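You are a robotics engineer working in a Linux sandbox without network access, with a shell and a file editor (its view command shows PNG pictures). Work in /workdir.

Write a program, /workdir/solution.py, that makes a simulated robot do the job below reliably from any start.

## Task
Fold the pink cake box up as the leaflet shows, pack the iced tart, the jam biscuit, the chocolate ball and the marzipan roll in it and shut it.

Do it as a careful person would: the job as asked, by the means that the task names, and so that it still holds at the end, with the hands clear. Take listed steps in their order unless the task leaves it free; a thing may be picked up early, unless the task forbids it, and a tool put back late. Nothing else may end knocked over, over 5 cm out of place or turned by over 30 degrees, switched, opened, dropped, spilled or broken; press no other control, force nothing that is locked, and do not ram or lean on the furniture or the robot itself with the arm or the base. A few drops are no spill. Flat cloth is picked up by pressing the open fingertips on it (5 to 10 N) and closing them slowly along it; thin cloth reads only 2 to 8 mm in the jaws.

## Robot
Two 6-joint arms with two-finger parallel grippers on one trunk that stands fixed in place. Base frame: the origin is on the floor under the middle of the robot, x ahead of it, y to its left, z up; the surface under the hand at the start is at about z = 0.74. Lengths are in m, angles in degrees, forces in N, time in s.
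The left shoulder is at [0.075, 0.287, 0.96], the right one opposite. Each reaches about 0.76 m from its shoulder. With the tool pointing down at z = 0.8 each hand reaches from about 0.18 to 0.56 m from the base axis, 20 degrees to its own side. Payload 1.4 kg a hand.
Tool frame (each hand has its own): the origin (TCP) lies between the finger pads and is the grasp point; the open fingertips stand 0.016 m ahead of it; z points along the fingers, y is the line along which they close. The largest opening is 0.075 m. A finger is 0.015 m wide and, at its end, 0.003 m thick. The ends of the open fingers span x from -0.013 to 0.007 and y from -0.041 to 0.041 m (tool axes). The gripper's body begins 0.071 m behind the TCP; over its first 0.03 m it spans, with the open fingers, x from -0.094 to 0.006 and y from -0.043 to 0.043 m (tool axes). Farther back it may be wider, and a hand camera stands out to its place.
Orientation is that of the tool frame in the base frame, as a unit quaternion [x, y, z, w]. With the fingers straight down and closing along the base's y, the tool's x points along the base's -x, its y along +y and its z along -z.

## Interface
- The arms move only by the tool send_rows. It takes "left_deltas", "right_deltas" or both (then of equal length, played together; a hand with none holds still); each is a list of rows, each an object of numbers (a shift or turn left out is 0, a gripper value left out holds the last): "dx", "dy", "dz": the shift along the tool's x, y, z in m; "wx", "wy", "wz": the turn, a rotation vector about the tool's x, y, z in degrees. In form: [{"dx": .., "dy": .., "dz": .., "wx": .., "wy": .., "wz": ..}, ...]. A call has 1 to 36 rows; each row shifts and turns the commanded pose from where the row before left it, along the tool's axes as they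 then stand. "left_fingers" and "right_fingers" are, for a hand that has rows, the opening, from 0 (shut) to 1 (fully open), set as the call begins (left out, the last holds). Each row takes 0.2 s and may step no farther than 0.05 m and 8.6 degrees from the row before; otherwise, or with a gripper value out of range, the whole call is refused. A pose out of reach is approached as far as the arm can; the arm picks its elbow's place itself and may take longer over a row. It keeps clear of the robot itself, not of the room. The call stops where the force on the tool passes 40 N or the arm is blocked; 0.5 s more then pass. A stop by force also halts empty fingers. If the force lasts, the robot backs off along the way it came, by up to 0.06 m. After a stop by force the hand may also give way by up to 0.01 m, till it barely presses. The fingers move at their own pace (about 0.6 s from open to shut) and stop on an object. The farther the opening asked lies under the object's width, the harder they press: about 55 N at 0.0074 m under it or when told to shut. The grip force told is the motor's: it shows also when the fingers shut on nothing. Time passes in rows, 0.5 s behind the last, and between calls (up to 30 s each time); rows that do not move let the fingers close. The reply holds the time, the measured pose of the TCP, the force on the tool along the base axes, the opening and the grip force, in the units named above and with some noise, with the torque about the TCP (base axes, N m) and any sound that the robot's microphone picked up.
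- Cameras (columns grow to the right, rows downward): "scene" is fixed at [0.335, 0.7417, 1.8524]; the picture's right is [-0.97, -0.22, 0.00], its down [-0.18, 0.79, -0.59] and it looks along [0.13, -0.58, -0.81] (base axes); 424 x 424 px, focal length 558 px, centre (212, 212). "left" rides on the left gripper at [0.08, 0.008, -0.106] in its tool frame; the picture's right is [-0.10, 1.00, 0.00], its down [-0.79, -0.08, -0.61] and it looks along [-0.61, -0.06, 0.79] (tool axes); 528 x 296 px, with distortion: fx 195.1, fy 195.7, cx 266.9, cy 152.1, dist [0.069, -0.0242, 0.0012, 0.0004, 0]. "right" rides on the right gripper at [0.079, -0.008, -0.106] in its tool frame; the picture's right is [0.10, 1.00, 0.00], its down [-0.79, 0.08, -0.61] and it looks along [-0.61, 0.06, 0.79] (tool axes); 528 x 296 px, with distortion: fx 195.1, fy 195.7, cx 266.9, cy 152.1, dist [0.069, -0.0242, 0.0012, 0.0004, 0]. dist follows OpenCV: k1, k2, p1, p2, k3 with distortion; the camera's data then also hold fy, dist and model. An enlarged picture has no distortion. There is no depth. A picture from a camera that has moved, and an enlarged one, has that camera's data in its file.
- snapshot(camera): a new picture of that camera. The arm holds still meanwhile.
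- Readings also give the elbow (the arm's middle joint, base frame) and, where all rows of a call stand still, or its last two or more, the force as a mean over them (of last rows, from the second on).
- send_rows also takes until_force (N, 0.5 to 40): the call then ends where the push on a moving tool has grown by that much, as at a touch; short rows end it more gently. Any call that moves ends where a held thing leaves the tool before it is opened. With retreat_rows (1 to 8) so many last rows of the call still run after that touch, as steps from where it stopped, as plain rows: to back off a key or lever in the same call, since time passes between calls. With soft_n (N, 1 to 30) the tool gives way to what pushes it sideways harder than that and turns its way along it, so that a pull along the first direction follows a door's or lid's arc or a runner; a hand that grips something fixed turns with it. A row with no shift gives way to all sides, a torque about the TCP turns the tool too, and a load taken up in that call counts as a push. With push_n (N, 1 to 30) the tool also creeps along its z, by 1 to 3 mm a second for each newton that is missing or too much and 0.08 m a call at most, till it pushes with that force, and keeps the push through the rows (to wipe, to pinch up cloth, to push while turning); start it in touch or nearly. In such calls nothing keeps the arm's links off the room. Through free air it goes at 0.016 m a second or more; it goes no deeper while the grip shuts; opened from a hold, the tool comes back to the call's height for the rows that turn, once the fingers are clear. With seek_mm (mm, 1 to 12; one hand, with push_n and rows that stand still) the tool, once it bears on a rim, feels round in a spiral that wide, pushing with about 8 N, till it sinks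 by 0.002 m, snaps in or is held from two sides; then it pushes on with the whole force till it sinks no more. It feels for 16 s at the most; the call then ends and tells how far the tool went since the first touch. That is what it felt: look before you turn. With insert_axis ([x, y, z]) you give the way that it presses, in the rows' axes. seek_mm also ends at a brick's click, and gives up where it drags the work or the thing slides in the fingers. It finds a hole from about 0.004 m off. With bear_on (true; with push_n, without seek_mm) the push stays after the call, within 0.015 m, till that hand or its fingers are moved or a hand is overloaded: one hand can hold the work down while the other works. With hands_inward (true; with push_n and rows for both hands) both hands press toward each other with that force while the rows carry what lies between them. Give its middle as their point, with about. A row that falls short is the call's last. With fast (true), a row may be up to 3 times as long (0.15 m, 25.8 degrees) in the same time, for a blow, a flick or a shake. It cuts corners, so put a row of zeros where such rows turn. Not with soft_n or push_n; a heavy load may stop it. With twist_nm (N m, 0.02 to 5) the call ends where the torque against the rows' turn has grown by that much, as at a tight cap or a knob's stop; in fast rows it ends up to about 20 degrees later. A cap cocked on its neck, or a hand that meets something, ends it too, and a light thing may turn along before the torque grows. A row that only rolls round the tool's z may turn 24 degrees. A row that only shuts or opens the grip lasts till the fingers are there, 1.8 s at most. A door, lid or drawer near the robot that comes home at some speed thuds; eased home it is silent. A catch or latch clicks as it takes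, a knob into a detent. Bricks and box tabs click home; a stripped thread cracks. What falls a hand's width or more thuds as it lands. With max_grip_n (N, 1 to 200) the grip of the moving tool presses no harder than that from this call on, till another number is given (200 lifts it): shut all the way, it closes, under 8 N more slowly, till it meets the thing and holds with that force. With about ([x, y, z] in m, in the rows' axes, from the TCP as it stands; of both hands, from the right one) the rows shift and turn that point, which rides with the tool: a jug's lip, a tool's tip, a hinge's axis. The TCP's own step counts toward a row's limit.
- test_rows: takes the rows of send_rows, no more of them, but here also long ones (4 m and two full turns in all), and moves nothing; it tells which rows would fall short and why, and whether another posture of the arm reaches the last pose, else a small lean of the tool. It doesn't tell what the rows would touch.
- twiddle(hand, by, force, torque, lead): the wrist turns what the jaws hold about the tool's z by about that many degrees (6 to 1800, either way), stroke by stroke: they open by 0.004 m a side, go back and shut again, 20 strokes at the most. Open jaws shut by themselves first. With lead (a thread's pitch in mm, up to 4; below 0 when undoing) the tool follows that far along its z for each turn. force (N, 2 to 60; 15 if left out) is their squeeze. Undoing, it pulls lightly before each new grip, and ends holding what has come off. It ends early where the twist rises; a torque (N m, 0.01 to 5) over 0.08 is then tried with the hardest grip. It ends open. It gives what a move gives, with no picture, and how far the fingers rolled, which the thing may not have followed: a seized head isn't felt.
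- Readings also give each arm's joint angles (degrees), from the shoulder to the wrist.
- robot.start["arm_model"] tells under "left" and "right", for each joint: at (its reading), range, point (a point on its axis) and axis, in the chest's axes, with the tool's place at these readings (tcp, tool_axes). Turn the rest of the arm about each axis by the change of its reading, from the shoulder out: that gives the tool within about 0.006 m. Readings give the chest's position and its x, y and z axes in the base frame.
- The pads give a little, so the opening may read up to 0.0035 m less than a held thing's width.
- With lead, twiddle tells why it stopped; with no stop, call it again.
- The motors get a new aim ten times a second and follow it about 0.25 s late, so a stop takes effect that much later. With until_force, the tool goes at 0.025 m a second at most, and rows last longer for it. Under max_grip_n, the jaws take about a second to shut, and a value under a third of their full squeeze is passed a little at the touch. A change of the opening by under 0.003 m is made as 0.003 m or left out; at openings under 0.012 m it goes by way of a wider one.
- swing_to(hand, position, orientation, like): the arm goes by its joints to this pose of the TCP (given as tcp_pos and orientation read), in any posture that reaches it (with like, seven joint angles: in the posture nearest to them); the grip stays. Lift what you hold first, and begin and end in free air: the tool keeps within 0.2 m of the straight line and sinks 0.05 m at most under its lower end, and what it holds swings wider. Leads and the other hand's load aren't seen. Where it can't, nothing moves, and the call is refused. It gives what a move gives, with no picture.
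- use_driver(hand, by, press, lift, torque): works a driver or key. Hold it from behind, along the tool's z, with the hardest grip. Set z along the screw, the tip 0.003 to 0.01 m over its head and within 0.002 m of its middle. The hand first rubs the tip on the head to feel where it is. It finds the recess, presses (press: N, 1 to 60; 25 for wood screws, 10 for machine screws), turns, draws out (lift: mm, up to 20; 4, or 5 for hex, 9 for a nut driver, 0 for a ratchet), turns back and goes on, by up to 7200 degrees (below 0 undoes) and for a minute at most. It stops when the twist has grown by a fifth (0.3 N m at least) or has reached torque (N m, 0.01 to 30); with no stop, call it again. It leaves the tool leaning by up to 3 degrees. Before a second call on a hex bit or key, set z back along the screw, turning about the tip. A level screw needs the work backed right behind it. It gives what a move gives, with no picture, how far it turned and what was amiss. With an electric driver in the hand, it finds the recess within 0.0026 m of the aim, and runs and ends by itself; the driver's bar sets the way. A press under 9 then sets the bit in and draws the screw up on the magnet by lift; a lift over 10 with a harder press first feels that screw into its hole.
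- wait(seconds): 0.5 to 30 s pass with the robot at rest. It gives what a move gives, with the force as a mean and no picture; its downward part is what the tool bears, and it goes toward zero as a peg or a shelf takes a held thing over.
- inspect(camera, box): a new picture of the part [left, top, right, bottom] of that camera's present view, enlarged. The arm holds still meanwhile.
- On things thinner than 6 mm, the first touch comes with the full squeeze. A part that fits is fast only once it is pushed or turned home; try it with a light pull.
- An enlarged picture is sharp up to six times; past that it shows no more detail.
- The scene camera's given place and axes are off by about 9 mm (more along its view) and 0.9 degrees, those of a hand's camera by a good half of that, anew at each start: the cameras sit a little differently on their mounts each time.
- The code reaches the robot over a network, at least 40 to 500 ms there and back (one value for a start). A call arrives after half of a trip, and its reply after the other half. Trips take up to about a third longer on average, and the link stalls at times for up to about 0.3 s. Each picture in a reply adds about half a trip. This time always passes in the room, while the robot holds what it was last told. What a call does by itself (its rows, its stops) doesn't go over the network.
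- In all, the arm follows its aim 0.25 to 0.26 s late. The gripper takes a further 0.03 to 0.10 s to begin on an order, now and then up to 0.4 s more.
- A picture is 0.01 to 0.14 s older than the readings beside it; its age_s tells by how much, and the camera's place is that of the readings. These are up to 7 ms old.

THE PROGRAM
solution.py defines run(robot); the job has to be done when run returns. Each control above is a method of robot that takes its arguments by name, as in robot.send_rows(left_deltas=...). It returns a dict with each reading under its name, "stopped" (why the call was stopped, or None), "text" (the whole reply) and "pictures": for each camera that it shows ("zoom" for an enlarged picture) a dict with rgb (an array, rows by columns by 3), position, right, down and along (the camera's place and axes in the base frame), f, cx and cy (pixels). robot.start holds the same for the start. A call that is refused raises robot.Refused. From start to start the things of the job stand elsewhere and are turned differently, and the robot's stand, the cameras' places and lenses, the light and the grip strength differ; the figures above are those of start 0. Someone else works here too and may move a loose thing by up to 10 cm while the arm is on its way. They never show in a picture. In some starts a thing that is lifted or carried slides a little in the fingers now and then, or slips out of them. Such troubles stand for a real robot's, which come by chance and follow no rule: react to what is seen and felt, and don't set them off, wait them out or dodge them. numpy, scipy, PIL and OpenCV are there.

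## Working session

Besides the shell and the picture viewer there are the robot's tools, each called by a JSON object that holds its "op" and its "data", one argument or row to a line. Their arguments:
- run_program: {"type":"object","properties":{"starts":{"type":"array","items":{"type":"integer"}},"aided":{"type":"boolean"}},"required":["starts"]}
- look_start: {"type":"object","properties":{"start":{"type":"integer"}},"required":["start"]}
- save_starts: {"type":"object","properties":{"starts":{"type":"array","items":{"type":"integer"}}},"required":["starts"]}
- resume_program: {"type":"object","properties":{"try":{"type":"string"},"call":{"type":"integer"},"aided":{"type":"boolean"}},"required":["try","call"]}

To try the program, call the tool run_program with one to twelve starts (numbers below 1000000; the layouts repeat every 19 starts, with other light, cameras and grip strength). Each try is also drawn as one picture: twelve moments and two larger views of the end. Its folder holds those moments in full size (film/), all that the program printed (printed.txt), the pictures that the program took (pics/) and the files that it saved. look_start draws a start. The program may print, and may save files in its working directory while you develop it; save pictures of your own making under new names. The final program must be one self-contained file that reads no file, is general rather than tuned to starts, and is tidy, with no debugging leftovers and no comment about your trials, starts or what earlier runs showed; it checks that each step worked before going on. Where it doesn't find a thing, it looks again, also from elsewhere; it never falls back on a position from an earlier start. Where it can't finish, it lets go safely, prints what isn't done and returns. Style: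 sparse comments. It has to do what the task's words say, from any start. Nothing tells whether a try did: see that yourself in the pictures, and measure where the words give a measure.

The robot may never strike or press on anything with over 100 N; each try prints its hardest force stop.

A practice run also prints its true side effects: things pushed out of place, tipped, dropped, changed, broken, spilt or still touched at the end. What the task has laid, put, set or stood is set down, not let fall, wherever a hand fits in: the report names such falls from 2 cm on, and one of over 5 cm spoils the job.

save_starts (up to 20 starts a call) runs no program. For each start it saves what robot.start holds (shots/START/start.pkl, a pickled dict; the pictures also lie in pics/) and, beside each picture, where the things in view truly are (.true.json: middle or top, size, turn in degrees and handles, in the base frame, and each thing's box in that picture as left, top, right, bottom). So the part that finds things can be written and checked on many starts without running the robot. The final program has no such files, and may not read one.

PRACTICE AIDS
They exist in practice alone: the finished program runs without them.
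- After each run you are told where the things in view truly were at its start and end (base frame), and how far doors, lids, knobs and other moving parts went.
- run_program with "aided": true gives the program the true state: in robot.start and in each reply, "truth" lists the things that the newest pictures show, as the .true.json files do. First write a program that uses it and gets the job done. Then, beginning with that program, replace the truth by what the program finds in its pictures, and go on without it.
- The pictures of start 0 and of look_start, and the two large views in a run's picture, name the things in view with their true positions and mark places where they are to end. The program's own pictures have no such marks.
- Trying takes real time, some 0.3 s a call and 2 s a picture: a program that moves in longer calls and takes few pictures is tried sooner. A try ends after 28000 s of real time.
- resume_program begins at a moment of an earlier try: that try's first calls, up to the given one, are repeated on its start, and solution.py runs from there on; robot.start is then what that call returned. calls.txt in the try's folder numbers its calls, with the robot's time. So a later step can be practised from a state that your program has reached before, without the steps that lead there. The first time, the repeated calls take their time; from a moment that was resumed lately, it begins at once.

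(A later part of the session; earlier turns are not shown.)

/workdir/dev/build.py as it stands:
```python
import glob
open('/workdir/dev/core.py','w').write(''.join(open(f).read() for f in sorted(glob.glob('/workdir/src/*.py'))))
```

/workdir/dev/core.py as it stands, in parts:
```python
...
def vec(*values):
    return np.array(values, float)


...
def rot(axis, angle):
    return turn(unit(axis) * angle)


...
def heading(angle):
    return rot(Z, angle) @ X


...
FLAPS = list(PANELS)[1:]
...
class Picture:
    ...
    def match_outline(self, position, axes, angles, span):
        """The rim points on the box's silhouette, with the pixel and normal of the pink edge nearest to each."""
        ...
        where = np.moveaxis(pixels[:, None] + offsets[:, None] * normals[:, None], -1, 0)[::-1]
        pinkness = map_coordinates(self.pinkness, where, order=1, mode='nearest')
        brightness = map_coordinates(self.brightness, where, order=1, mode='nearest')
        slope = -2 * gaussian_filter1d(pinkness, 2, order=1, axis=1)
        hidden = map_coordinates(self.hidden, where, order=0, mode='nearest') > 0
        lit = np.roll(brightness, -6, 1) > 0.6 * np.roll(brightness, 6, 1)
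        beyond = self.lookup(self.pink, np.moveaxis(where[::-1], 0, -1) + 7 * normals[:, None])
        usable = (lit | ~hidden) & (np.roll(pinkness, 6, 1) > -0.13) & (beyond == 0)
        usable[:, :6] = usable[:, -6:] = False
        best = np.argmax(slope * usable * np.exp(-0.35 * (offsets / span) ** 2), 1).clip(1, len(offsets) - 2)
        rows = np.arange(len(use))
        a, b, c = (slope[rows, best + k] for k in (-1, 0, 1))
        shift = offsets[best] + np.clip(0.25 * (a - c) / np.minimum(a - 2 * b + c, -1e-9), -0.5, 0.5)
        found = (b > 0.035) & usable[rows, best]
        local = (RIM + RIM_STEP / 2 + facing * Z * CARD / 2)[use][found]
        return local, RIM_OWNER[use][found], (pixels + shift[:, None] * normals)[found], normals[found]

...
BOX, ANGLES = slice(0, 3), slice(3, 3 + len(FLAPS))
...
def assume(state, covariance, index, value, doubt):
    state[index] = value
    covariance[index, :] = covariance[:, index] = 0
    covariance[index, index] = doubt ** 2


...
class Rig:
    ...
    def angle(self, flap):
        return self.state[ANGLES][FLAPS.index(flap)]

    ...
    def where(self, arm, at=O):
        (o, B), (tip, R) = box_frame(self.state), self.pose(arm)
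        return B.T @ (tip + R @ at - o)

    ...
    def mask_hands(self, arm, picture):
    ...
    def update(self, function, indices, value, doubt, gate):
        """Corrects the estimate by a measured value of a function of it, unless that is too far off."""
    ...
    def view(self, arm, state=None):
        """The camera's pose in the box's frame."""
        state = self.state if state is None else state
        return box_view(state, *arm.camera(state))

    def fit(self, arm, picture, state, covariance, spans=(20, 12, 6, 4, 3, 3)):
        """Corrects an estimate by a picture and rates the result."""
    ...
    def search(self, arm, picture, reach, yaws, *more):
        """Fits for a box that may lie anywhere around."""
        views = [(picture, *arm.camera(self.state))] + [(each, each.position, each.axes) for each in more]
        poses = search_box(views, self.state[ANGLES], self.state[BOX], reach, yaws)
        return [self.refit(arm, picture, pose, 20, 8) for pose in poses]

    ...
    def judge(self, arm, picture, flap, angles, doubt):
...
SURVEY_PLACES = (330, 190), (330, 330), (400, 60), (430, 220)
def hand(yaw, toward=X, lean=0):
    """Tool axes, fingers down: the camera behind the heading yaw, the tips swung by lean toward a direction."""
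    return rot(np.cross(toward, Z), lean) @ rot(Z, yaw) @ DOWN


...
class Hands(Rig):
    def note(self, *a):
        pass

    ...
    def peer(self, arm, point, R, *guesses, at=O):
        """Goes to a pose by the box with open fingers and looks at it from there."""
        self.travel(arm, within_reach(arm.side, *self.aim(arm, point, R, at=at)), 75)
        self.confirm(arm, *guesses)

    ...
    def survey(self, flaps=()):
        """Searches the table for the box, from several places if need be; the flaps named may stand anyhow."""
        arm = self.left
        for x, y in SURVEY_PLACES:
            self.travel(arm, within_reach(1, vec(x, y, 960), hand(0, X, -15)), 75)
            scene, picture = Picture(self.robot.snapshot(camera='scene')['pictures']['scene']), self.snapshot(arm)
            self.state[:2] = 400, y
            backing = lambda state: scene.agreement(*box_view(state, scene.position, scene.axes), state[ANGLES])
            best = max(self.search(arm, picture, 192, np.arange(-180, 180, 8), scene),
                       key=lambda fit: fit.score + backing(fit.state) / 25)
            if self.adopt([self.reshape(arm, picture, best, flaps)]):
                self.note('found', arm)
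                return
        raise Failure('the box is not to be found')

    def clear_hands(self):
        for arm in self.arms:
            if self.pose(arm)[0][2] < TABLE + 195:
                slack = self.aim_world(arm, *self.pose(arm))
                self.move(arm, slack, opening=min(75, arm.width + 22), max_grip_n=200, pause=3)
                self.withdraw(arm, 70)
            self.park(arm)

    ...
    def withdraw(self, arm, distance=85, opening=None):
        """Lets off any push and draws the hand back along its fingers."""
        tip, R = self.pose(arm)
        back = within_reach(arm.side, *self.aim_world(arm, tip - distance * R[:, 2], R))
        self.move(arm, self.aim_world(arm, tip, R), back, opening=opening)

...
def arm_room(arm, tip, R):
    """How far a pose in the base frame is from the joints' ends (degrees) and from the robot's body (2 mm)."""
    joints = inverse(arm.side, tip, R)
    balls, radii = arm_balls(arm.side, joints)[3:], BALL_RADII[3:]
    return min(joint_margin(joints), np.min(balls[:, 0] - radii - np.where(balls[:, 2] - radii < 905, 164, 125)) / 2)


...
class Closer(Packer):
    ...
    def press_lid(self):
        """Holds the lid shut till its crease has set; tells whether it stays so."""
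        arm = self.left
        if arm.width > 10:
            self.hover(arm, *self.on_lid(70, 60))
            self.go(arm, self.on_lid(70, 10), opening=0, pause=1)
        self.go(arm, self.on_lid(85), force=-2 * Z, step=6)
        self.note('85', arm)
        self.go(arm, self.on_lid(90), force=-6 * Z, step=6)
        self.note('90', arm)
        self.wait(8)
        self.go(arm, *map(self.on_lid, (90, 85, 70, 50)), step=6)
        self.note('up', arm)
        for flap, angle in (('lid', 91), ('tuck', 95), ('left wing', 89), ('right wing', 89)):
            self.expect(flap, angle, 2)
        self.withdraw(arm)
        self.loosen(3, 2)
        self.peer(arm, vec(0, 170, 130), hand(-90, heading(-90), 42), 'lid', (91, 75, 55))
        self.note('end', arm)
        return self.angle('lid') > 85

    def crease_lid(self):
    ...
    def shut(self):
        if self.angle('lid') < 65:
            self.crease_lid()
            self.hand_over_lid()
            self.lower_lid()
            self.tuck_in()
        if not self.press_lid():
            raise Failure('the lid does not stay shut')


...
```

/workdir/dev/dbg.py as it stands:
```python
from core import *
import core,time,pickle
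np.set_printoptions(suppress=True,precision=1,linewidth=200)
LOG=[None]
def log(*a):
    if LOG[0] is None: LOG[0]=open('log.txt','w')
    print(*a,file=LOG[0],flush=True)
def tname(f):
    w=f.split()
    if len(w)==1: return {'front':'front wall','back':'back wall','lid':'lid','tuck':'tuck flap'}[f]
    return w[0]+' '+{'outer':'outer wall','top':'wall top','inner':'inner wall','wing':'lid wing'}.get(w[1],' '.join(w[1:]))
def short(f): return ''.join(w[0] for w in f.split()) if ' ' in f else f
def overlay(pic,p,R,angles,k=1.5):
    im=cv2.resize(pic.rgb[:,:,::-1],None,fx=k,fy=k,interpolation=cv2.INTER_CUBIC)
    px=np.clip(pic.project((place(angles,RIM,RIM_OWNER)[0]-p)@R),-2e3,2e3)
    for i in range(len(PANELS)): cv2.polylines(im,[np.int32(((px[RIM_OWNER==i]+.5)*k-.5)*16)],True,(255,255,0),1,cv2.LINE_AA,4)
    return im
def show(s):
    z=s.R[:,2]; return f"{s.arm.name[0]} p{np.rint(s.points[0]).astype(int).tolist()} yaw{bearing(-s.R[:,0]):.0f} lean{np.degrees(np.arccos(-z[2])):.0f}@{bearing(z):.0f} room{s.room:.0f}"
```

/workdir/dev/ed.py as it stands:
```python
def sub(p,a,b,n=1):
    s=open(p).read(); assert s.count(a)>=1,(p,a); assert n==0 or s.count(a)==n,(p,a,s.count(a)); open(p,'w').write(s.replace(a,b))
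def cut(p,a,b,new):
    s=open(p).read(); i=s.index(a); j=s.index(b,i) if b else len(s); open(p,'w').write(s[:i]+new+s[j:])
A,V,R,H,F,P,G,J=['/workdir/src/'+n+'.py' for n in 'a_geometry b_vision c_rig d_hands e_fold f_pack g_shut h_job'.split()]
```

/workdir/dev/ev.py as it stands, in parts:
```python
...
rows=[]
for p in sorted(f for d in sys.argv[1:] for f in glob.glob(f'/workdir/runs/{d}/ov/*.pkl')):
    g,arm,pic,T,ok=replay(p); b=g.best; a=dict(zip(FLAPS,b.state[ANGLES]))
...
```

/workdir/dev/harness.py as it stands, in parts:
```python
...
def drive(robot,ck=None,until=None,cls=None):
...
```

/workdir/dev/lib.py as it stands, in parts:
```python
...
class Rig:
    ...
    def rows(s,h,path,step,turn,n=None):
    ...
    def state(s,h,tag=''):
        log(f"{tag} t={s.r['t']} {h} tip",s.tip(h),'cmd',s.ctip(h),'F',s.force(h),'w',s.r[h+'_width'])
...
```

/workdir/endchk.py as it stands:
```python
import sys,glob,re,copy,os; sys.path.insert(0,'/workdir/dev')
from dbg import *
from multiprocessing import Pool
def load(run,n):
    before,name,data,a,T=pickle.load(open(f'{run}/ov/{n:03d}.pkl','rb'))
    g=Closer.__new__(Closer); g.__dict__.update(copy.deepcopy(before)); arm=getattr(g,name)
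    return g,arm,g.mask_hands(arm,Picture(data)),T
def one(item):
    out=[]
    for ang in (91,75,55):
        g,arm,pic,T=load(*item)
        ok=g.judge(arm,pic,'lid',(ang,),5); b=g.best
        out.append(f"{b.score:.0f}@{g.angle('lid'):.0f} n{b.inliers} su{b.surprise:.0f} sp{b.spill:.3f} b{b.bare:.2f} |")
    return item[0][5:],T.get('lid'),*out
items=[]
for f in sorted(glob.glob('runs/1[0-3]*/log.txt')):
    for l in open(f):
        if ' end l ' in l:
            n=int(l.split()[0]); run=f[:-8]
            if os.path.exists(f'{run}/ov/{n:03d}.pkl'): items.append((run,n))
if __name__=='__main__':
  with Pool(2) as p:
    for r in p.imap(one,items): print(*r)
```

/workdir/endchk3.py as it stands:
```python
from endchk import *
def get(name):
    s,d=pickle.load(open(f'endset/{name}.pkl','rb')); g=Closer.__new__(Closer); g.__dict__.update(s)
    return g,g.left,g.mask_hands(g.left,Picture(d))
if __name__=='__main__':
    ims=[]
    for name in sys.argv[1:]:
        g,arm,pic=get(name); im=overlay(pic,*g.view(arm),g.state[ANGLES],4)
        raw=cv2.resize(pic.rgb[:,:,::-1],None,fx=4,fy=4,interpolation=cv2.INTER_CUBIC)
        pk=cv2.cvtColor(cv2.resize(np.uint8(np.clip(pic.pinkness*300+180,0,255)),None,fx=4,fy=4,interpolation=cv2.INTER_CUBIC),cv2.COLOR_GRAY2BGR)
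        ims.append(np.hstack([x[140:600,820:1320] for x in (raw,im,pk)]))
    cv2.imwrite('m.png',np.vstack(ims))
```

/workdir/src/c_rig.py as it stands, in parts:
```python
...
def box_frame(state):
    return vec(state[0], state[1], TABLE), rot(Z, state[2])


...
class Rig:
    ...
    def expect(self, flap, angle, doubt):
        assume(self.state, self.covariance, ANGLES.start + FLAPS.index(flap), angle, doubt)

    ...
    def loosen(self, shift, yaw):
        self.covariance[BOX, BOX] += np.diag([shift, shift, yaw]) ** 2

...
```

View /workdir/m.png

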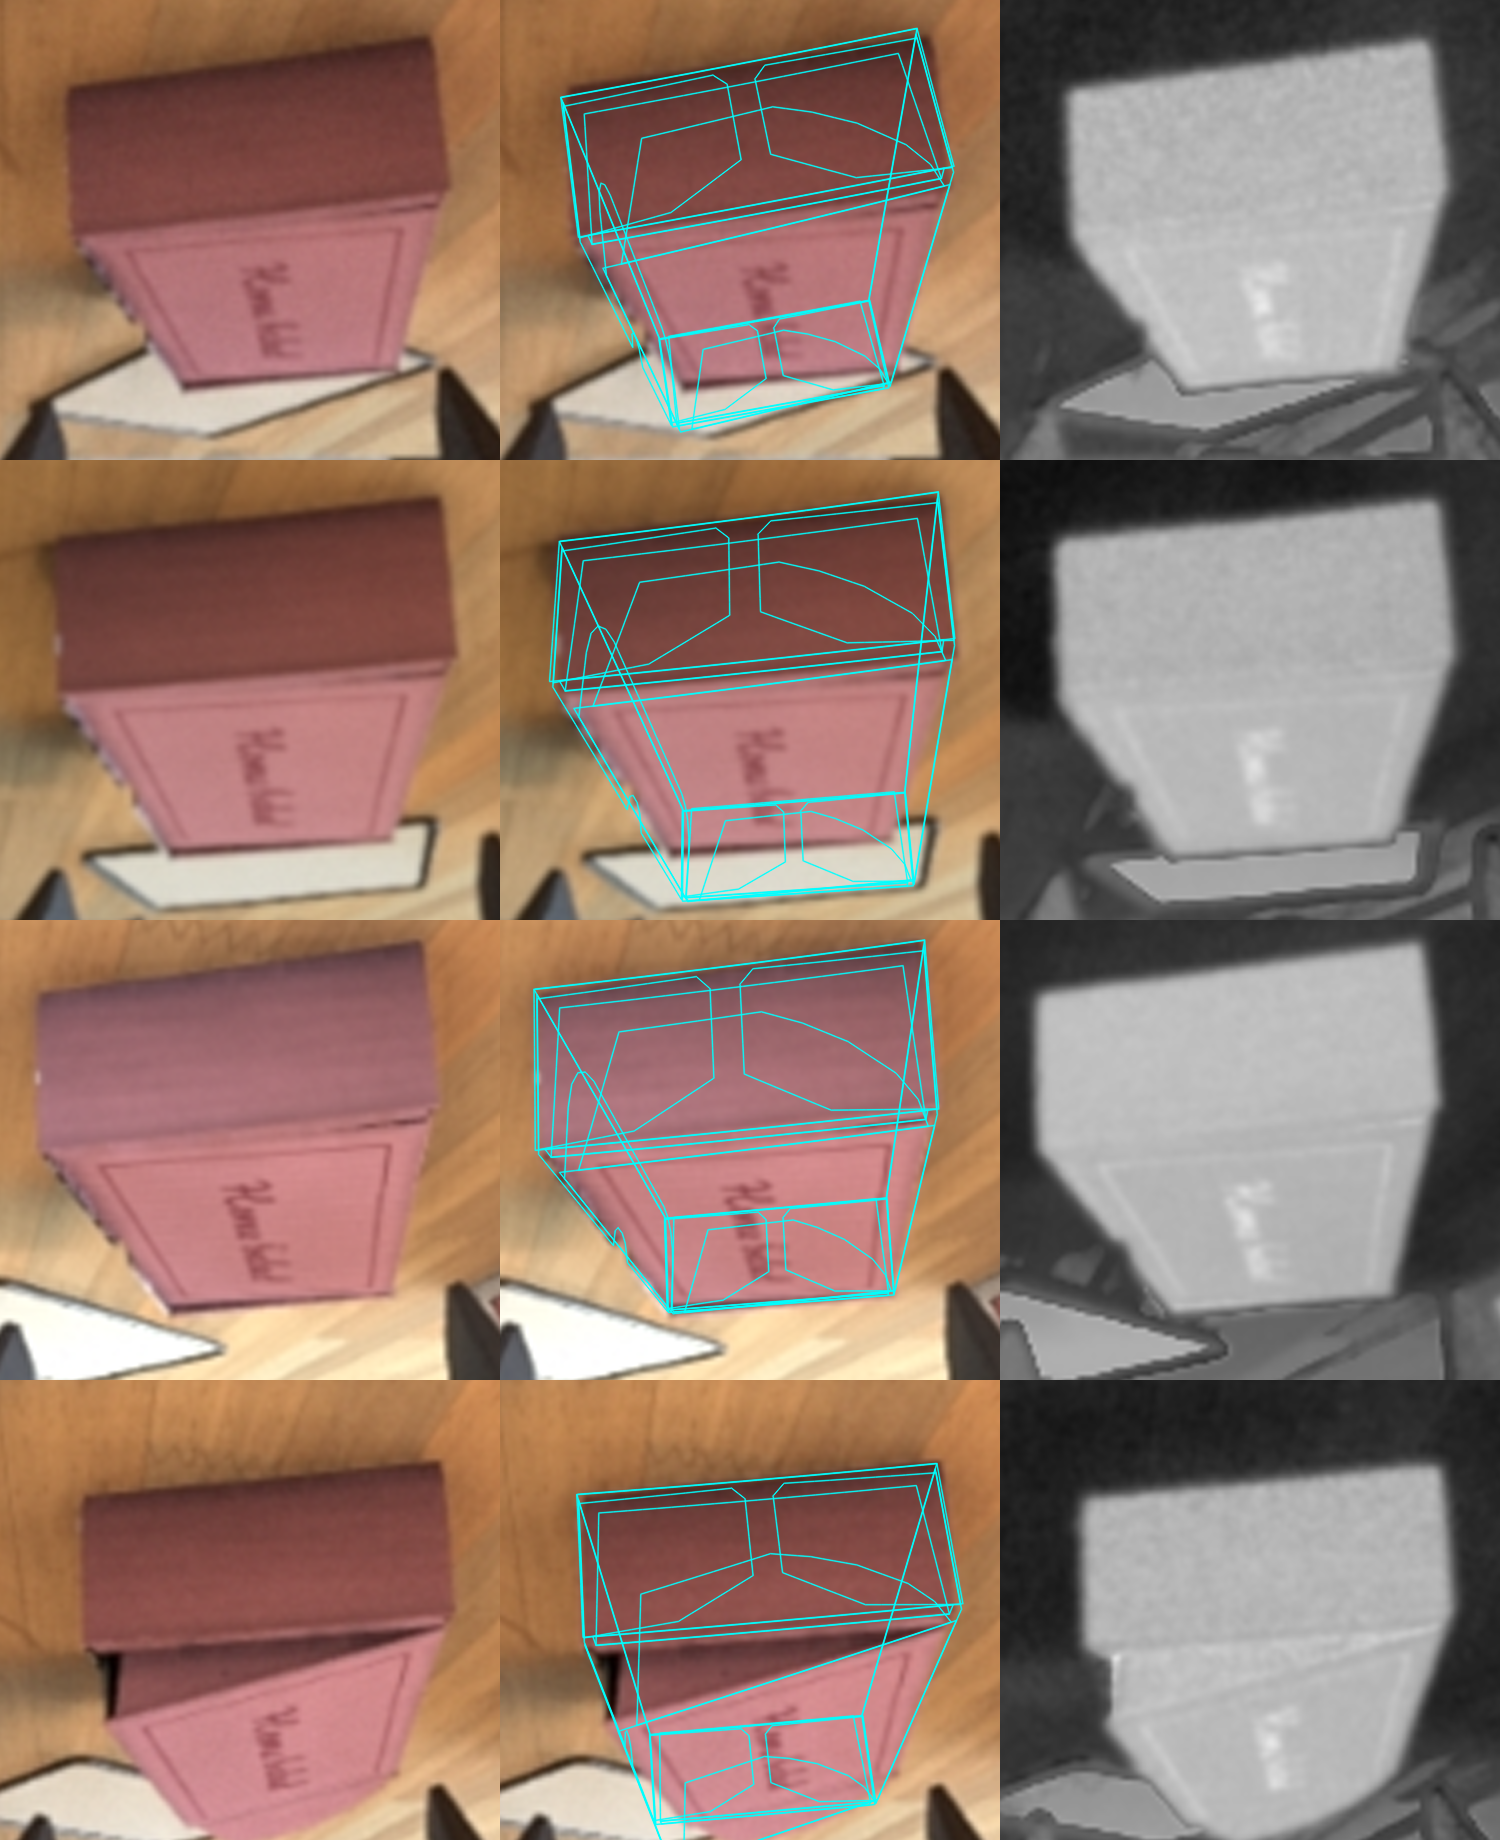

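```bash
cd /workdir && cat > endchk4.py <<'E'
from endchk3 import *
import core
old=core.pink_card
def variant(k,level=0.15):
    def f(rgb):
        p,m,lost=old(rgb)
        red,green,blue=np.moveaxis(np.log(rgb+8),2,0)
        return p-k*np.maximum(level-(red+lost-green),0),m,lost
    return f
def one(name):
    out=[]
    for k in (0,2):
        core.pink_card=variant(k); rng=np.random.default_rng(1); res=[]
        for i in range(3):
            g,arm,pic=get(name)
            if i==0:
                s=None
                fits=g.search(arm,pic,48,g.state[2]+np.arange(-12,13,6))+[g.fit(arm,pic,g.state,g.covariance)]
                s=max(fits,key=lambda f:f.score).state
            g.state=s+0; g.state[BOX]+=rng.normal(size=3)*[3,3,1.5]
            g.judge(arm,pic,'lid',(91,75,55),5); res.append(f"{g.angle('lid'):.0f}/{g.best.inliers}")
        out.append(' '.join(res))
    return name,' | '.join(out)
if __name__=='__main__':
    names={}
    for p in sorted(glob.glob('endset/*.pkl')): n=os.path.basename(p)[:-4]; names[n.rsplit('_',1)[0]]=n
    with Pool(2) as p:
        for r in p.imap(one,names.values()): print(*r)
E
OMP_NUM_THREADS=1 timeout 570 python3 endchk4.py
```

```text
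113_start50004_563 88/441 88/441 88/441 | 88/441 88/441 88/441
113_start50214_562 88/446 88/449 88/447 | 88/446 88/449 88/449
113_start50424_522 87/366 87/363 88/363 | 87/366 87/368 87/369
113_start50617_541 88/429 88/427 88/428 | 88/426 88/421 88/421
113_start50830_550 88/450 88/447 88/447 | 88/450 88/446 88/448
113_start51253_538 88/442 88/443 88/441 | 88/438 88/435 88/435
113_start51470_535 88/431 88/432 88/434 | 88/430 88/432 88/430
113_start51661_572 88/260 88/265 88/263 | 88/263 88/263 88/264
113_start51872_564 88/444 88/445 88/444 | 88/444 88/445 88/444
113_start52083_569 88/444 88/444 88/446 | 88/444 88/444 88/446
113_start52295_546 88/448 88/451 88/448 | 88/448 88/451 88/448
120_start70001_541 88/446 88/446 88/445 | 88/444 88/444 88/443
120_start70135_563 88/442 88/443 88/443 | 88/442 88/442 88/443
120_start70269_544 88/444 88/444 88/446 | 88/444 88/444 88/446
120_start70403_518 88/407 88/408 88/409 | 88/407 88/408 88/408
120_start70537_541 88/443 88/438 88/438 | 88/443 88/438 88/438
120_start70671_655 88/461 88/460 88/461 | 88/458 88/458 88/458
120_start70805_547 88/369 88/372 88/371 | 88/369 88/371 88/370
120_start70939_550 87/249 86/254 86/252 | 87/247 87/253 87/251
120_start71073_565 88/402 88/402 88/403 | 88/397 88/398 88/397
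120_start71207_538 88/377 88/387 88/383 | 88/378 88/380 88/380
120_start71341_529 88/447 88/447 88/447 | 88/447 88/447 88/447
120_start71475_560 88/446 88/446 88/446 | 88/445 88/446 88/445
129_start73003_532 88/442 88/445 88/443 | 88/444 88/445 88/444
129_start73104_623 88/365 88/365 88/364 | 88/361 88/362 88/360
129_start73205_535 88/414 88/415 88/416 | 88/382 88/382 88/383
129_start73306_579 88/449 88/447 88/447 | 88/448 88/447 88/447
129_start73407_547 88/438 88/435 88/441 | 88/438 88/435 88/438
129_start73508_713 88/445 88/446 88/446 | 88/445 88/446 88/446
129_start73609_540 88/437 88/436 88/438 | 88/435 88/433 88/434
129_start73710_550 88/444 88/444 88/445 | 88/444 88/444 88/445
129_start73811_593 88/445 88/443 88/444 | 88/445 88/443 88/444
129_start73912_543 88/453 88/453 88/453 | 88/453 88/453 88/453
129_start74013_522 77/254 77/250 77/252 | 76/248 76/253 75/254
129_start74114_548 88/354 88/355 88/362 | 88/337 88/352 88/350
135_start75001_531 88/440 88/441 88/440 | 88/441 88/441 88/441
135_start75102_551 89/373 89/364 88/365 | 87/365 88/384 87/371
135_start75203_557 89/242 89/239 89/238 | 89/238 89/237 89/238
135_start75304_611 88/441 88/441 88/441 | 88/441 88/440 88/441
135_start75405_539 88/396 88/394 88/394 | 88/395 88/394 88/393
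135_start75506_544 89/283 89/284 89/282 | 89/277 89/281 89/279
135_start75607_531 88/426 88/423 88/425 | 88/422 88/421 88/421
135_start75708_559 87/240 87/250 87/247 | 86/241 87/240 88/236
135_start75809_572 88/327 89/326 88/327 | 88/331 89/327 89/330
135_start75910_534 88/413 88/414 88/413 | 88/414 88/414 88/413
135_start76011_565 88/383 88/381 88/382 | 88/379 88/379 88/380
135_start76112_521 88/440 88/443 88/441 | 88/440 88/443 88/441
```

```bash
cd /workdir && cat > endchk5.py <<'E'
from endchk4 import *
core.pink_card=variant(2)
ims=[]
for name in sys.argv[1:]:
    g,arm,pic=get(name)
    fits=g.search(arm,pic,48,g.state[2]+np.arange(-12,13,6))+[g.fit(arm,pic,g.state,g.covariance)]
    print([(f.inliers,round(f.score),round(f.surprise)) for f in fits], g.state[arm.offsets],g.state[arm.mount_errors])
    g.state=max(fits,key=lambda f:f.score).state
    im=overlay(pic,*g.view(arm),g.state[ANGLES],4)
    for q in pic.match_outline(*g.view(arm),g.state[ANGLES],12)[2]: cv2.circle(im,tuple(np.int32((q+.5)*4)),2,(0,0,255),-1)
    raw=cv2.resize(pic.rgb[:,:,::-1],None,fx=4,fy=4,interpolation=cv2.INTER_CUBIC)
    pk=cv2.cvtColor(cv2.resize(np.uint8(np.clip(pic.pinkness*300+180,0,255)),None,fx=4,fy=4,interpolation=cv2.INTER_CUBIC),cv2.COLOR_GRAY2BGR)
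    ims.append(np.hstack([x[140:600,820:1320] for x in (raw,im,pk)]))
cv2.imwrite('m.png',cv2.resize(np.vstack(ims),None,fx=.75,fy=.75,interpolation=cv2.INTER_AREA))
E
python3 endchk5.py 135_start75708_559 135_start75203_557 113_start51661_572 120_start70939_550
```

```text
[(231, 446, 0), (231, 461, 0)] [ 0.9 -1.5 -1.3 -0.6  4.8 -0.2] [-4.4 -0.8 -0.5 -0.1  0.2  0. ]
[(234, 494, 0), (233, 508, 0)] [ 2.1 -1.7 -0.8 -0.2 12.3 -3.1] [-3.9 -2.7 -0.3 -0.1  0.5  0.2]
[(260, 476, 0), (260, 491, 0)] [ 1.2 -2.5 -2.3  3.   9.9 -0.8] [-7.6 -0.8 -7.5  0.1  0.3  0. ]
[(251, 489, 0), (255, 508, 0)] [ 1.3 -1.9 -1.2  0.1  5.3 -1.6] [-4.1 -1.9 -2.2 -0.   0.2  0.1]
```

View /workdir/m.png

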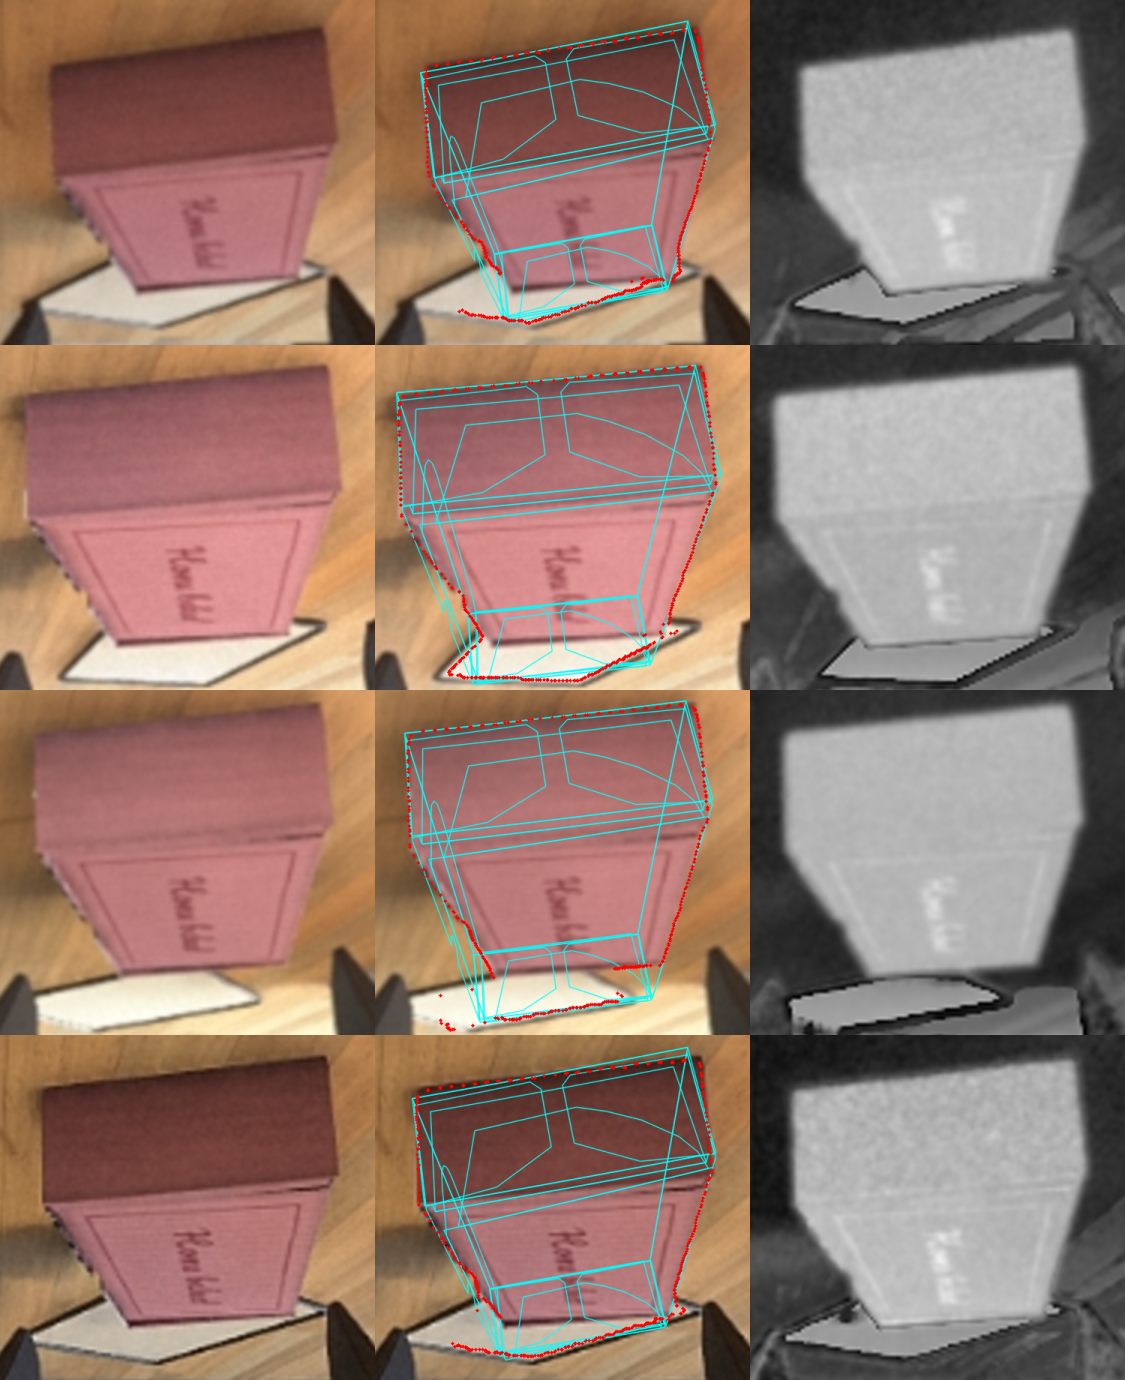

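```bash
cd /workdir && cat > ovcmp.py <<'E'
import sys,glob,copy,os,inspect,textwrap; sys.path.insert(0,'/workdir/dev')
from dbg import *
import core
from multiprocessing import Pool
OLD=Picture.match_outline
src=textwrap.dedent(inspect.getsource(OLD))
new=src.replace("    usable[:, :6] =","    usable &= np.roll(map_coordinates(self.lost_red, where, order=0, mode='nearest'), 6, 1) < 0.245\n    usable[:, :6] =")
assert new!=src
ns={}; exec(new,core.__dict__,ns); NEW=ns['match_outline']
def one(p):
    before,name,data,a,T=pickle.load(open(p,'rb')); out=[]
    for f in (OLD,NEW):
        Picture.match_outline=f
        g=Closer.__new__(Closer); g.__dict__.update(copy.deepcopy(before)); arm=getattr(g,name)
        pic=g.mask_hands(arm,Picture(data))
        if f is OLD and np.mean(pic.pink&(pic.lost_red>=0.245))<2e-4: return None
        ok=g.judge(arm,pic,*a); b=g.best; A=dict(zip(FLAPS,b.state[ANGLES]))
        e=[abs(A[k]-T[k]) for k in T if abs(T[k])>3 and k not in g.fixed]
        out.append((ok,b.inliers,b.surprise,np.mean(e) if e else 0,g.where(arm)))
    return p,out
if __name__=='__main__':
    files=sorted(f for d in sys.argv[1:] for f in glob.glob(f'runs/{d}/ov/*.pkl')); rows=[]
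    with Pool(2) as P:
        for r in P.imap(one,files,8):
            if r:
                p,(o,n)=r; d=np.linalg.norm(o[4]-n[4]); rows.append((*o[:4],*n[:4],d))
                if d>1.5 or o[0]!=n[0] or abs(o[3]-n[3])>1: print(p[5:],*[f'{x[0]} n{x[1]} su{x[2]:.0f} e{x[3]:.1f} |' for x in (o,n)],f'{d:.1f}',flush=True)
    print(len(files),len(rows),np.round(np.mean(rows,0),2).tolist())
E
cat > endchk6.py <<'E'
from endchk3 import *
from ovcmp import OLD,NEW
def one(name):
    out=[]
    for f in (OLD,NEW):
        Picture.match_outline=f; rng=np.random.default_rng(1); res=[]
        for i in range(3):
            g,arm,pic=get(name)
            if i==0:
                cov=g.covariance.copy(); g.state[arm.offsets]=0; g.state[arm.mount_errors]=0
                for k,j in enumerate(range(arm.offsets.start,arm.mount_errors.stop)): assume(g.state,g.covariance,j,0,[1.2,1.2,1.2,1.8,1.8,1.8,4,4,4,.35,.35,.35][k])
                Picture.match_outline=NEW
                s=max(g.search(arm,pic,48,g.state[2]+np.arange(-12,13,6)),key=lambda f:f.score).state; g.covariance=cov
                Picture.match_outline=f
            g.state=s+0; g.state[BOX]+=rng.normal(size=3)*[3,3,1.5]
            g.judge(arm,pic,'lid',(91,75,55),5); res.append(f"{g.angle('lid'):.0f}/{g.best.inliers}")
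        out.append(' '.join(res))
    return name,' | '.join(out)
if __name__=='__main__':
    names={}
    for p in sorted(glob.glob('endset/*.pkl')): n=os.path.basename(p)[:-4]; names[n.rsplit('_',1)[0]]=n
    with Pool(2) as p:
        for r in p.imap(one,names.values()): print(*r)
E
OMP_NUM_THREADS=1 timeout 250 python3 endchk6.py | awk '{split($2,a,"/"); split($6,b,"/"); if (a[2]<400||b[2]<400) print}'; OMP_NUM_THREADS=1 timeout 320 python3 ovcmp.py '127_*' '130_*' '119_*'
```

```text
113_start50424_522 88/368 88/371 88/369 | 88/397 88/398 88/397
120_start70805_547 88/367 88/369 88/366 | 88/367 88/368 88/366
120_start70939_550 88/304 88/255 88/312 | 88/293 88/289 88/292
120_start71207_538 88/377 88/385 88/389 | 89/386 89/385 89/388
129_start73104_623 88/361 88/364 88/362 | 88/361 88/365 87/365
129_start74013_522 76/253 76/250 76/253 | 75/259 75/250 75/256
129_start74114_548 88/350 88/354 88/351 | 88/357 88/357 88/355
135_start75102_551 89/376 89/379 89/369 | 89/375 89/376 89/376
135_start75203_557 87/269 88/271 87/269 | 87/295 87/292 87/294
135_start75405_539 88/396 88/394 88/396 | 88/396 88/394 88/396
135_start75506_544 88/349 88/346 88/347 | 88/348 88/347 88/348
135_start75708_559 88/285 88/287 88/285 | 88/308 88/317 88/310
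135_start75809_572 87/283 88/284 88/280 | 87/283 88/284 88/283
135_start76011_565 88/382 88/379 88/380 | 88/381 88/379 88/379
119_start51040/ov/031.pkl True n119 su1 e0.3 | True n113 su4 e4.9 | 2.6
119_start51040/ov/044.pkl True n114 su0 e2.7 | True n114 su1 e1.5 | 2.1
119_start51040/ov/057.pkl True n119 su0 e1.8 | True n116 su0 e0.7 | 1.9
119_start51040/ov/070.pkl True n118 su0 e1.6 | True n112 su0 e0.5 | 2.5
119_start51040/ov/083.pkl True n118 su1 e0.3 | True n116 su1 e0.2 | 2.0
119_start51040/ov/085.pkl True n150 su2 e0.0 | True n151 su2 e0.2 | 2.2
119_start51040/ov/113.pkl True n86 su2 e4.9 | True n59 su1 e8.2 | 2.4
119_start51040/ov/115.pkl True n99 su5 e2.4 | True n60 su0 e4.2 | 0.7
119_start51040/ov/126.pkl True n90 su0 e4.3 | True n48 su1 e1.1 | 1.3
119_start60022/ov/031.pkl True n110 su1 e0.6 | True n75 su1 e0.5 | 1.8
119_start60022/ov/033.pkl True n81 su4 e4.0 | True n42 su2 e1.1 | 1.1
119_start60022/ov/044.pkl True n80 su2 e2.4 | True n40 su1 e4.6 | 4.0
119_start60022/ov/057.pkl True n86 su1 e1.6 | True n44 su0 e3.1 | 2.9
119_start60022/ov/059.pkl True n75 su2 e2.6 | True n40 su1 e0.7 | 1.0
119_start60022/ov/070.pkl True n103 su1 e0.2 | True n55 su0 e0.8 | 1.7
119_start60022/ov/072.pkl True n64 su1 e0.7 | False n23 su1 e0.4 | 1.7
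119_start60022/ov/074.pkl True n35 su0 e0.6 | False n19 su0 e0.5 | 0.2
119_start60022/ov/083.pkl True n101 su2 e2.2 | True n54 su1 e3.9 | 0.8
119_start60022/ov/085.pkl True n57 su3 e0.4 | True n41 su3 e1.4 | 0.8
119_start60022/ov/113.pkl True n89 su1 e5.5 | True n80 su1 e6.6 | 1.2
119_start60022/ov/126.pkl True n100 su1 e7.1 | True n63 su0 e8.8 | 1.6
119_start60022/ov/163.pkl True n70 su2 e1.5 | True n99 su7 e3.3 | 10.1
119_start60022/ov/538.pkl True n248 su8 e5.6 | True n148 su6 e4.2 | 2.2
119_start60022/ov/567.pkl True n300 su5 e2.2 | True n258 su2 e2.6 | 1.9
119_start60022/ov/571.pkl True n152 su8 e2.5 | True n120 su1 e3.1 | 4.3
119_start60024/ov/031.pkl True n112 su1 e0.3 | True n116 su3 e5.4 | 1.6
119_start60024/ov/057.pkl True n107 su3 e2.5 | True n95 su0 e0.0 | 2.9
119_start60024/ov/070.pkl True n107 su1 e0.1 | True n105 su2 e2.5 | 1.7
119_start60024/ov/100.pkl True n85 su1 e3.8 | True n72 su1 e14.4 | 2.2
119_start60024/ov/113.pkl True n92 su2 e9.8 | True n69 su4 e7.2 | 2.0
119_start60024/ov/121.pkl True n147 su6 e4.3 | True n121 su2 e7.3 | 0.7
119_start60024/ov/150.pkl True n185 su6 e3.4 | True n164 su5 e3.5 | 2.2
119_start60024/ov/321.pkl True n257 su22 e3.9 | True n254 su19 e2.8 | 0.2
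119_start60036/ov/044.pkl True n95 su1 e0.0 | True n44 su0 e0.0 | 4.1
119_start60036/ov/057.pkl True n88 su0 e1.4 | True n42 su0 e3.2 | 1.2
119_start60036/ov/072.pkl True n101 su4 e0.5 | True n38 su3 e2.0 | 1.3
119_start60036/ov/117.pkl True n214 su19 e5.9 | True n199 su14 e5.6 | 3.0
119_start60036/ov/130.pkl True n85 su2 e3.8 | False n22 su1 e6.2 | 1.5
119_start60036/ov/132.pkl True n55 su3 e2.1 | False n22 su0 e2.1 | 1.3
119_start60036/ov/143.pkl True n83 su1 e6.2 | False n16 su2 e6.0 | 1.8
119_start60036/ov/151.pkl True n91 su8 e3.7 | True n44 su8 e3.9 | 2.0
119_start60036/ov/169.pkl True n99 su4 e4.4 | True n76 su2 e2.8 | 2.0
119_start60036/ov/263.pkl True n206 su9 e2.2 | True n210 su20 e3.9 | 0.2
119_start60038/ov/018.pkl True n104 su1 e0.4 | True n95 su1 e0.3 | 1.7
119_start60038/ov/031.pkl True n105 su1 e3.8 | True n85 su1 e4.5 | 2.2
119_start60038/ov/033.pkl True n93 su2 e4.1 | True n77 su2 e2.9 | 2.0
119_start60038/ov/044.pkl True n110 su2 e4.3 | True n89 su1 e0.1 | 2.2
119_start60038/ov/046.pkl True n103 su1 e4.5 | True n74 su2 e3.8 | 1.6
119_start60038/ov/057.pkl True n112 su0 e6.2 | True n85 su2 e1.9 | 1.4
119_start60038/ov/059.pkl True n137 su2 e4.2 | True n103 su5 e3.1 | 2.1
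119_start60038/ov/100.pkl True n84 su1 e2.1 | True n75 su0 e14.2 | 1.6
119_start60038/ov/110.pkl True n142 su3 e2.9 | True n132 su6 e4.1 | 1.1
119_start60095/ov/126.pkl True n91 su2 e6.1 | True n79 su2 e1.4 | 0.2
119_start60095/ov/165.pkl True n178 su11 e4.6 | True n168 su11 e4.8 | 1.6
119_start60095/ov/551.pkl True n130 su4 e2.0 | True n125 su5 e2.2 | 3.5
127_start70537/ov/356.pkl True n317 su2 e4.5 | True n313 su2 e2.9 | 0.7
127_start72566/ov/514.pkl True n82 su5 e3.9 | True n82 su4 e4.0 | 3.2
130_start73508/ov/274.pkl True n211 su4 e2.0 | True n198 su11 e3.9 | 0.3
1580 1303 [1.0, 170.49, 5.44, 2.3, 1.0, 168.07, 5.44, 2.32, 0.14]
```

```bash
cd /workdir && python3 - <<'E'
import sys; sys.path.insert(0,'dev')
from ed import *
sub(G,'''        """Holds the lid shut till its crease has set; tells whether it stays so."""''','''        """Holds the lid shut till its crease has set."""''')
sub(G,'''        for flap, angle in (('lid', 91), ('tuck', 95), ('left wing', 89), ('right wing', 89)):
            self.expect(flap, angle, 2)
        self.withdraw(arm)
        self.loosen(3, 2)
        self.peer(arm, vec(0, 170, 130), hand(-90, heading(-90), 42), 'lid', (91, 75, 55))
        self.note('end', arm)
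        return self.angle('lid') > 85
''','''        self.expect('lid', 91, 2)
        self.withdraw(arm)

    def looks_shut(self, arm):
        """Looks along the lid from the arm's side of the box."""
        for flap, angle in (('tuck', 95), ('left wing', 89), ('right wing', 89)):
            self.expect(flap, angle, 2)
        self.loosen(3, 2)
        yaw = -90 * arm.side
        self.peer(arm, vec(0, 170 * arm.side, 130), hand(yaw, heading(yaw), 42), 'lid', (91, 75, 55))
        self.note('end', arm)
        return self.angle('lid') > 85
''')
sub(G,'''        if not self.press_lid():
''','''        self.press_lid()
        if not any(map(self.looks_shut, self.arms)):
''')
sub(H,'''        arm = self.left
        for x, y in SURVEY_PLACES:''','''        arm = self.left
        # With its lid down the box looks the same from behind.
        yaws = self.state[2] + np.arange(-88, 89, 8) if self.angle('lid') > 65 else np.arange(-180, 180, 8)
        for x, y in SURVEY_PLACES:''')
sub(H,'''            best = max(self.search(arm, picture, 192, np.arange(-180, 180, 8), scene),
                       key=lambda fit: fit.score + backing(fit.state) / 25)''','''            best = max(self.search(arm, picture, 192, yaws, scene), key=lambda fit: fit.score + backing(fit.state) / 25)''')
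E
python3 dev/build.py; python3 - <<'E'
import sys; sys.path.insert(0,'/workdir/dev')
from dbg import *
for x,y,w in ((420,130,22),(397,136,22),(440,132,30),(420,110,18),(430,160,32)):
    o,B=box_frame(vec(x,y,w))
    print([round(arm_room(type('A',(),dict(side=s)),o+B@vec(0,170*s,130),B@hand(-90*s,heading(-90*s),42))) for s in (1,-1)])
E
sed -n 140,212p src/c_rig.py
```

```text
[37, 11]
[34, 19]
[42, -18]
[37, 20]
[40, -18]
        torques = jacobian(arm.side, joints).T @ np.r_[force, np.cross(R @ at, force)]
        return forward(arm.side, joints - self.state[arm.offsets] + np.degrees(torques / JOINT_STIFFNESS))

    def aim(self, arm, point, R, force=O, at=O):
        return self.aim_world(arm, *self.to_world(point, R), box_frame(self.state)[1] @ force, at)

    def take(self, reply):
        for arm in self.arms:
            arm.read(reply)
        self.stopped = reply['stopped'] or ('out of reach' if 'out of reach' in reply['text'] else None)
        self.clicks += reply['text'].count('click')
        return reply

    def run(self, paths, step=25, swing=7.5, openings=None, pause=0, **options):
        """Plays the arms' lists of commands together; tells whether they ran to their end."""
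        plans = {}
        for arm, path in paths.items():
            plans[arm], path = [], [arm.lead(pose) for pose in path]
            for start, goal in zip([arm.sent] + path, path or [arm.sent]):
                plans[arm] += rows_between(start, goal, step, swing)
        length = max(map(len, plans.values())) + pause
        for first in range(0, length, 36):
            arguments = dict(options)
            for arm, plan in plans.items():
                plan += [({'dx': 0.0}, plan[-1][1])] * (length - len(plan))
                arguments[arm.name + '_deltas'] = [row for row, _ in plan[first:first + 36]]
                arm.sent = plan[first:first + 36][-1][1]
            for arm, opening in (openings or {}).items():
                arguments[arm.name + '_fingers'] = float(np.clip(opening / 75, 0, 1))
            self.take(self.robot.send_rows(**arguments))
            if self.stopped:
                self.recover(plans)
                return False
        return True

    def recover(self, movers):
        """A stop takes the push off both hands; the one that only held something gets its push back."""
        reason = self.stopped
        holders = {arm: [arm.command] for arm in self.arms if arm not in movers and arm.name not in reason}
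        for arm in movers if reason == 'out of reach' else self.arms:
            arm.halt()
        pushing = any(np.linalg.norm(path[0][0] - arm.reading[0]) > 12 for arm, path in holders.items())
        if pushing and reason != 'out of reach':
            self.run(holders, step=12)
        self.stopped = reason

    def interrupted(self):
        return self.stopped not in (None, 'out of reach')

    def move(self, arm, *path, opening=None, **options):
        return self.run({arm: list(path)}, openings=None if opening is None else {arm: opening}, **options)

    def wait(self, seconds):
        self.take(self.robot.wait(seconds=seconds))

    def transit(self, arm, goal, height):
        """Commands that rise to a height over the table, swing over by the joints and come down on the goal."""
        def raised(tip, R, share=1):
            overhang = max(0, np.max(BALL_RADII[7:] - HAND_BALLS @ R[2]))
            return within_reach(arm.side, tip + share * max(0, TABLE + height + overhang - tip[2]) * Z, R)

        def rise(tip, R):
            count = 1 + int(np.linalg.norm(raised(tip, R)[0] - tip) / 40)
            return [raised(tip, R, (k + 1) / count) for k in range(count)]

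        up, down = rise(*arm.command), rise(*goal)[::-1]
        first, last = inverse(arm.side, *up[-1]), inverse(arm.side, *down[0])
        n = int(np.ceil(max(np.abs(last - first).max() / 14, np.linalg.norm(down[0][0] - up[-1][0]) / 70, 1)))
        path = up + [raised(*forward(arm.side, first + (last - first) * k / n)) for k in range(1, n)] + down
        return [pose for before, pose in zip([arm.command] + path, path + [goal])
                if np.linalg.norm(pose[0] - before[0]) + np.linalg.norm(pose[1] - before[1]) > 1e-3]

    def snapshot(self, arm):
```

```bash
cd /workdir && python3 - <<'E'
import sys; sys.path.insert(0,'/workdir/dev')
from dbg import *
for yaw in (90,80,70,60):
  print(yaw,[round(arm_room(type('A',(),dict(side=-1)),box_frame(vec(x,y,w))[0]+rot(Z,w)@(130*Z-170*heading(yaw)),rot(Z,w)@hand(yaw,heading(yaw),42))) for x,y,w in ((420,130,22),(397,136,22),(440,132,30),(420,110,18),(430,160,32))])
E
python3 - <<'E'
import sys; sys.path.insert(0,'/workdir/dev')
from ed import *
sub(G,'''        yaw = -90 * arm.side
        self.peer(arm, vec(0, 170 * arm.side, 130), hand(yaw, heading(yaw), 42), 'lid', (91, 75, 55))''','''        yaw = -90 if arm is self.left else 70
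        self.peer(arm, 130 * Z - 170 * heading(yaw), hand(yaw, heading(yaw), 42), 'lid', (91, 75, 55))''')
E
python3 dev/build.py; cat > solution.py <<'E'
import sys; sys.path.insert(0,'/workdir/dev')
from harness import *
class T(Closer):
    n=0
    def looks_shut(s,arm):
        s.n+=1
        ok=Closer.looks_shut(s,arm); log('verdict',arm.name,ok,s.best.inliers,s.angle('lid'))
        return ok and s.n>3
@guard
def run(robot): drive(robot,'/workdir/runs/130_start74013/ck_pack.pkl','shut',T).clear_hands()
E
```

```text
90 [11, 19, -18, 20, -18]
80 [34, 39, 5, 40, -9]
70 [50, 51, 34, 51, 33]
60 [55, 57, 50, 57, 51]
```

{"op": "resume_program", "data": {
  "try": "130_start74013",
  "call": 475,
  "aided": true
}}

```text
start 74013: the program ran to its end; ended at 1132 s after 159 calls; force stops 0; side effects: none; picture: runs/136_start74013/film.png
truly, at the start (base frame, m): pink cake box middle [0.335, 0.27, 0.741], turned -84.0 degrees; iced tart middle [0.466, -0.228, 0.756], turned -125.0 degrees; pink cake box inside top [0.339, 0.27, 0.742], turned -84.0 degrees; jam biscuit middle [0.41, -0.306, 0.756], turned -125.0 degrees; chocolate ball middle [0.368, -0.158, 0.759], turned -125.0 degrees; marzipan roll middle [0.312, -0.237, 0.756], turned -119.0 degrees; pink cake box right wall top middle [0.352, 0.125, 0.741], turned to 0.0 degrees (shut 90.0, open 0.0); pink cake box right front ear middle [0.266, 0.147, 0.741], turned to -0.0 degrees (shut 90.0, open 0.0); pink cake box right outer wall middle [0.348, 0.153, 0.741], turned to -0.0 degrees (shut 90.0, open 0.0); pink cake box right inner wall middle [0.355, 0.098, 0.741], turned to 0.0 degrees (shut 90.0, open 0.0); pink cake box right back ear middle [0.431, 0.166, 0.741],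 turned to 0.0 degrees (shut 90.0, open 0.0); pink cake box front wall middle [0.252, 0.26, 0.741], turned to 0.0 degrees (shut 90.0, open 0.0); pink cake box back wall middle [0.419, 0.279, 0.741], turned to -0.0 degrees (shut 90.0, open 0.0); pink cake box right lid wing middle [0.516, 0.188, 0.741], turned to 0.0 degrees (shut 90.0, open 0.0); pink cake box lid middle [0.502, 0.288, 0.741], turned to 0.0 degrees (shut 90.0, open 0.0); pink cake box left front ear middle [0.24, 0.374, 0.741], turned to -0.0 degrees (shut 90.0, open 0.0)
truly, at the end (base frame, m): cake sheet middle [0.389, -0.232, 0.744], turned -125.0 degrees; pink cake box left wall top middle [0.387, 0.208, 0.793], turned to 90.8 degrees (shut 90.0, open 0.0); pink cake box left outer wall middle [0.386, 0.21, 0.767], turned to 89.5 degrees (shut 90.0, open 0.0); pink cake box left inner wall middle [0.389, 0.206, 0.767], turned to 88.5 degrees (shut 90.0, open 0.0); pink cake box lid middle [0.427, 0.129, 0.791], turned to 90.7 degrees (shut 90.0, open 0.0); pink cake box tuck flap middle [0.378, 0.104, 0.766], turned to 94.5 degrees (shut 90.0, open 0.0); pink cake box front wall middle [0.374, 0.103, 0.767], turned to 89.2 degrees (shut 90.0, open 0.0); pink cake box right wall top middle [0.466, 0.049, 0.793], turned to 94.8 degrees (shut 90.0, open 0.0); pink cake box right outer wall middle [0.467, 0.047, 0.767], turned to 89.5 degrees (shut 90.0, open 0.0); pink cake box right lid wing middle [0.462, 0.053, 0.771], turned to 88.9 degrees (shut 90.0, open 0.0); pink cake box right inner wall middle [0.465, 0.052, 0.767], turned to 84.4 degrees (shut 90.0, open 0.0)
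truly, parts that move: pink cake box right wall top turns from 90 (shut) to 0 (open) degrees: 0 at the start, 0 to 95.6 on the way, 94.8 at the end; pink cake box right front ear turns from 90 (shut) to 0 (open) degrees: -0 at the start, -0 to 89.5 on the way, 89.5 at the end; pink cake box right outer wall turns from 90 (shut) to 0 (open) degrees: -0 at the start, -0 to 89.5 on the way, 89.5 at the end; pink cake box right inner wall turns from 90 (shut) to 0 (open) degrees: 0 at the start, 0 to 84.4 on the way, 84.4 at the end; pink cake box right back ear turns from 90 (shut) to 0 (open) degrees: 0 at the start, 0 to 89.5 on the way, 89.5 at the end; pink cake box front wall turns from 90 (shut) to 0 (open) degrees: 0 at the start, 0 to 89.7 on the way, 89.2 at the end; pink cake box back wall turns from 90 (shut) to 0 (open) degrees: -0 at the start, -0 to 91.5 on the way, 91.4 at the end; pink cake box right lid wing turns from 90 (shut) to 0 (open) degrees: 0 at the start, 0 to 150.6 on the way, 88.9 at the end
Once more, as the lid does not stay shut.
```

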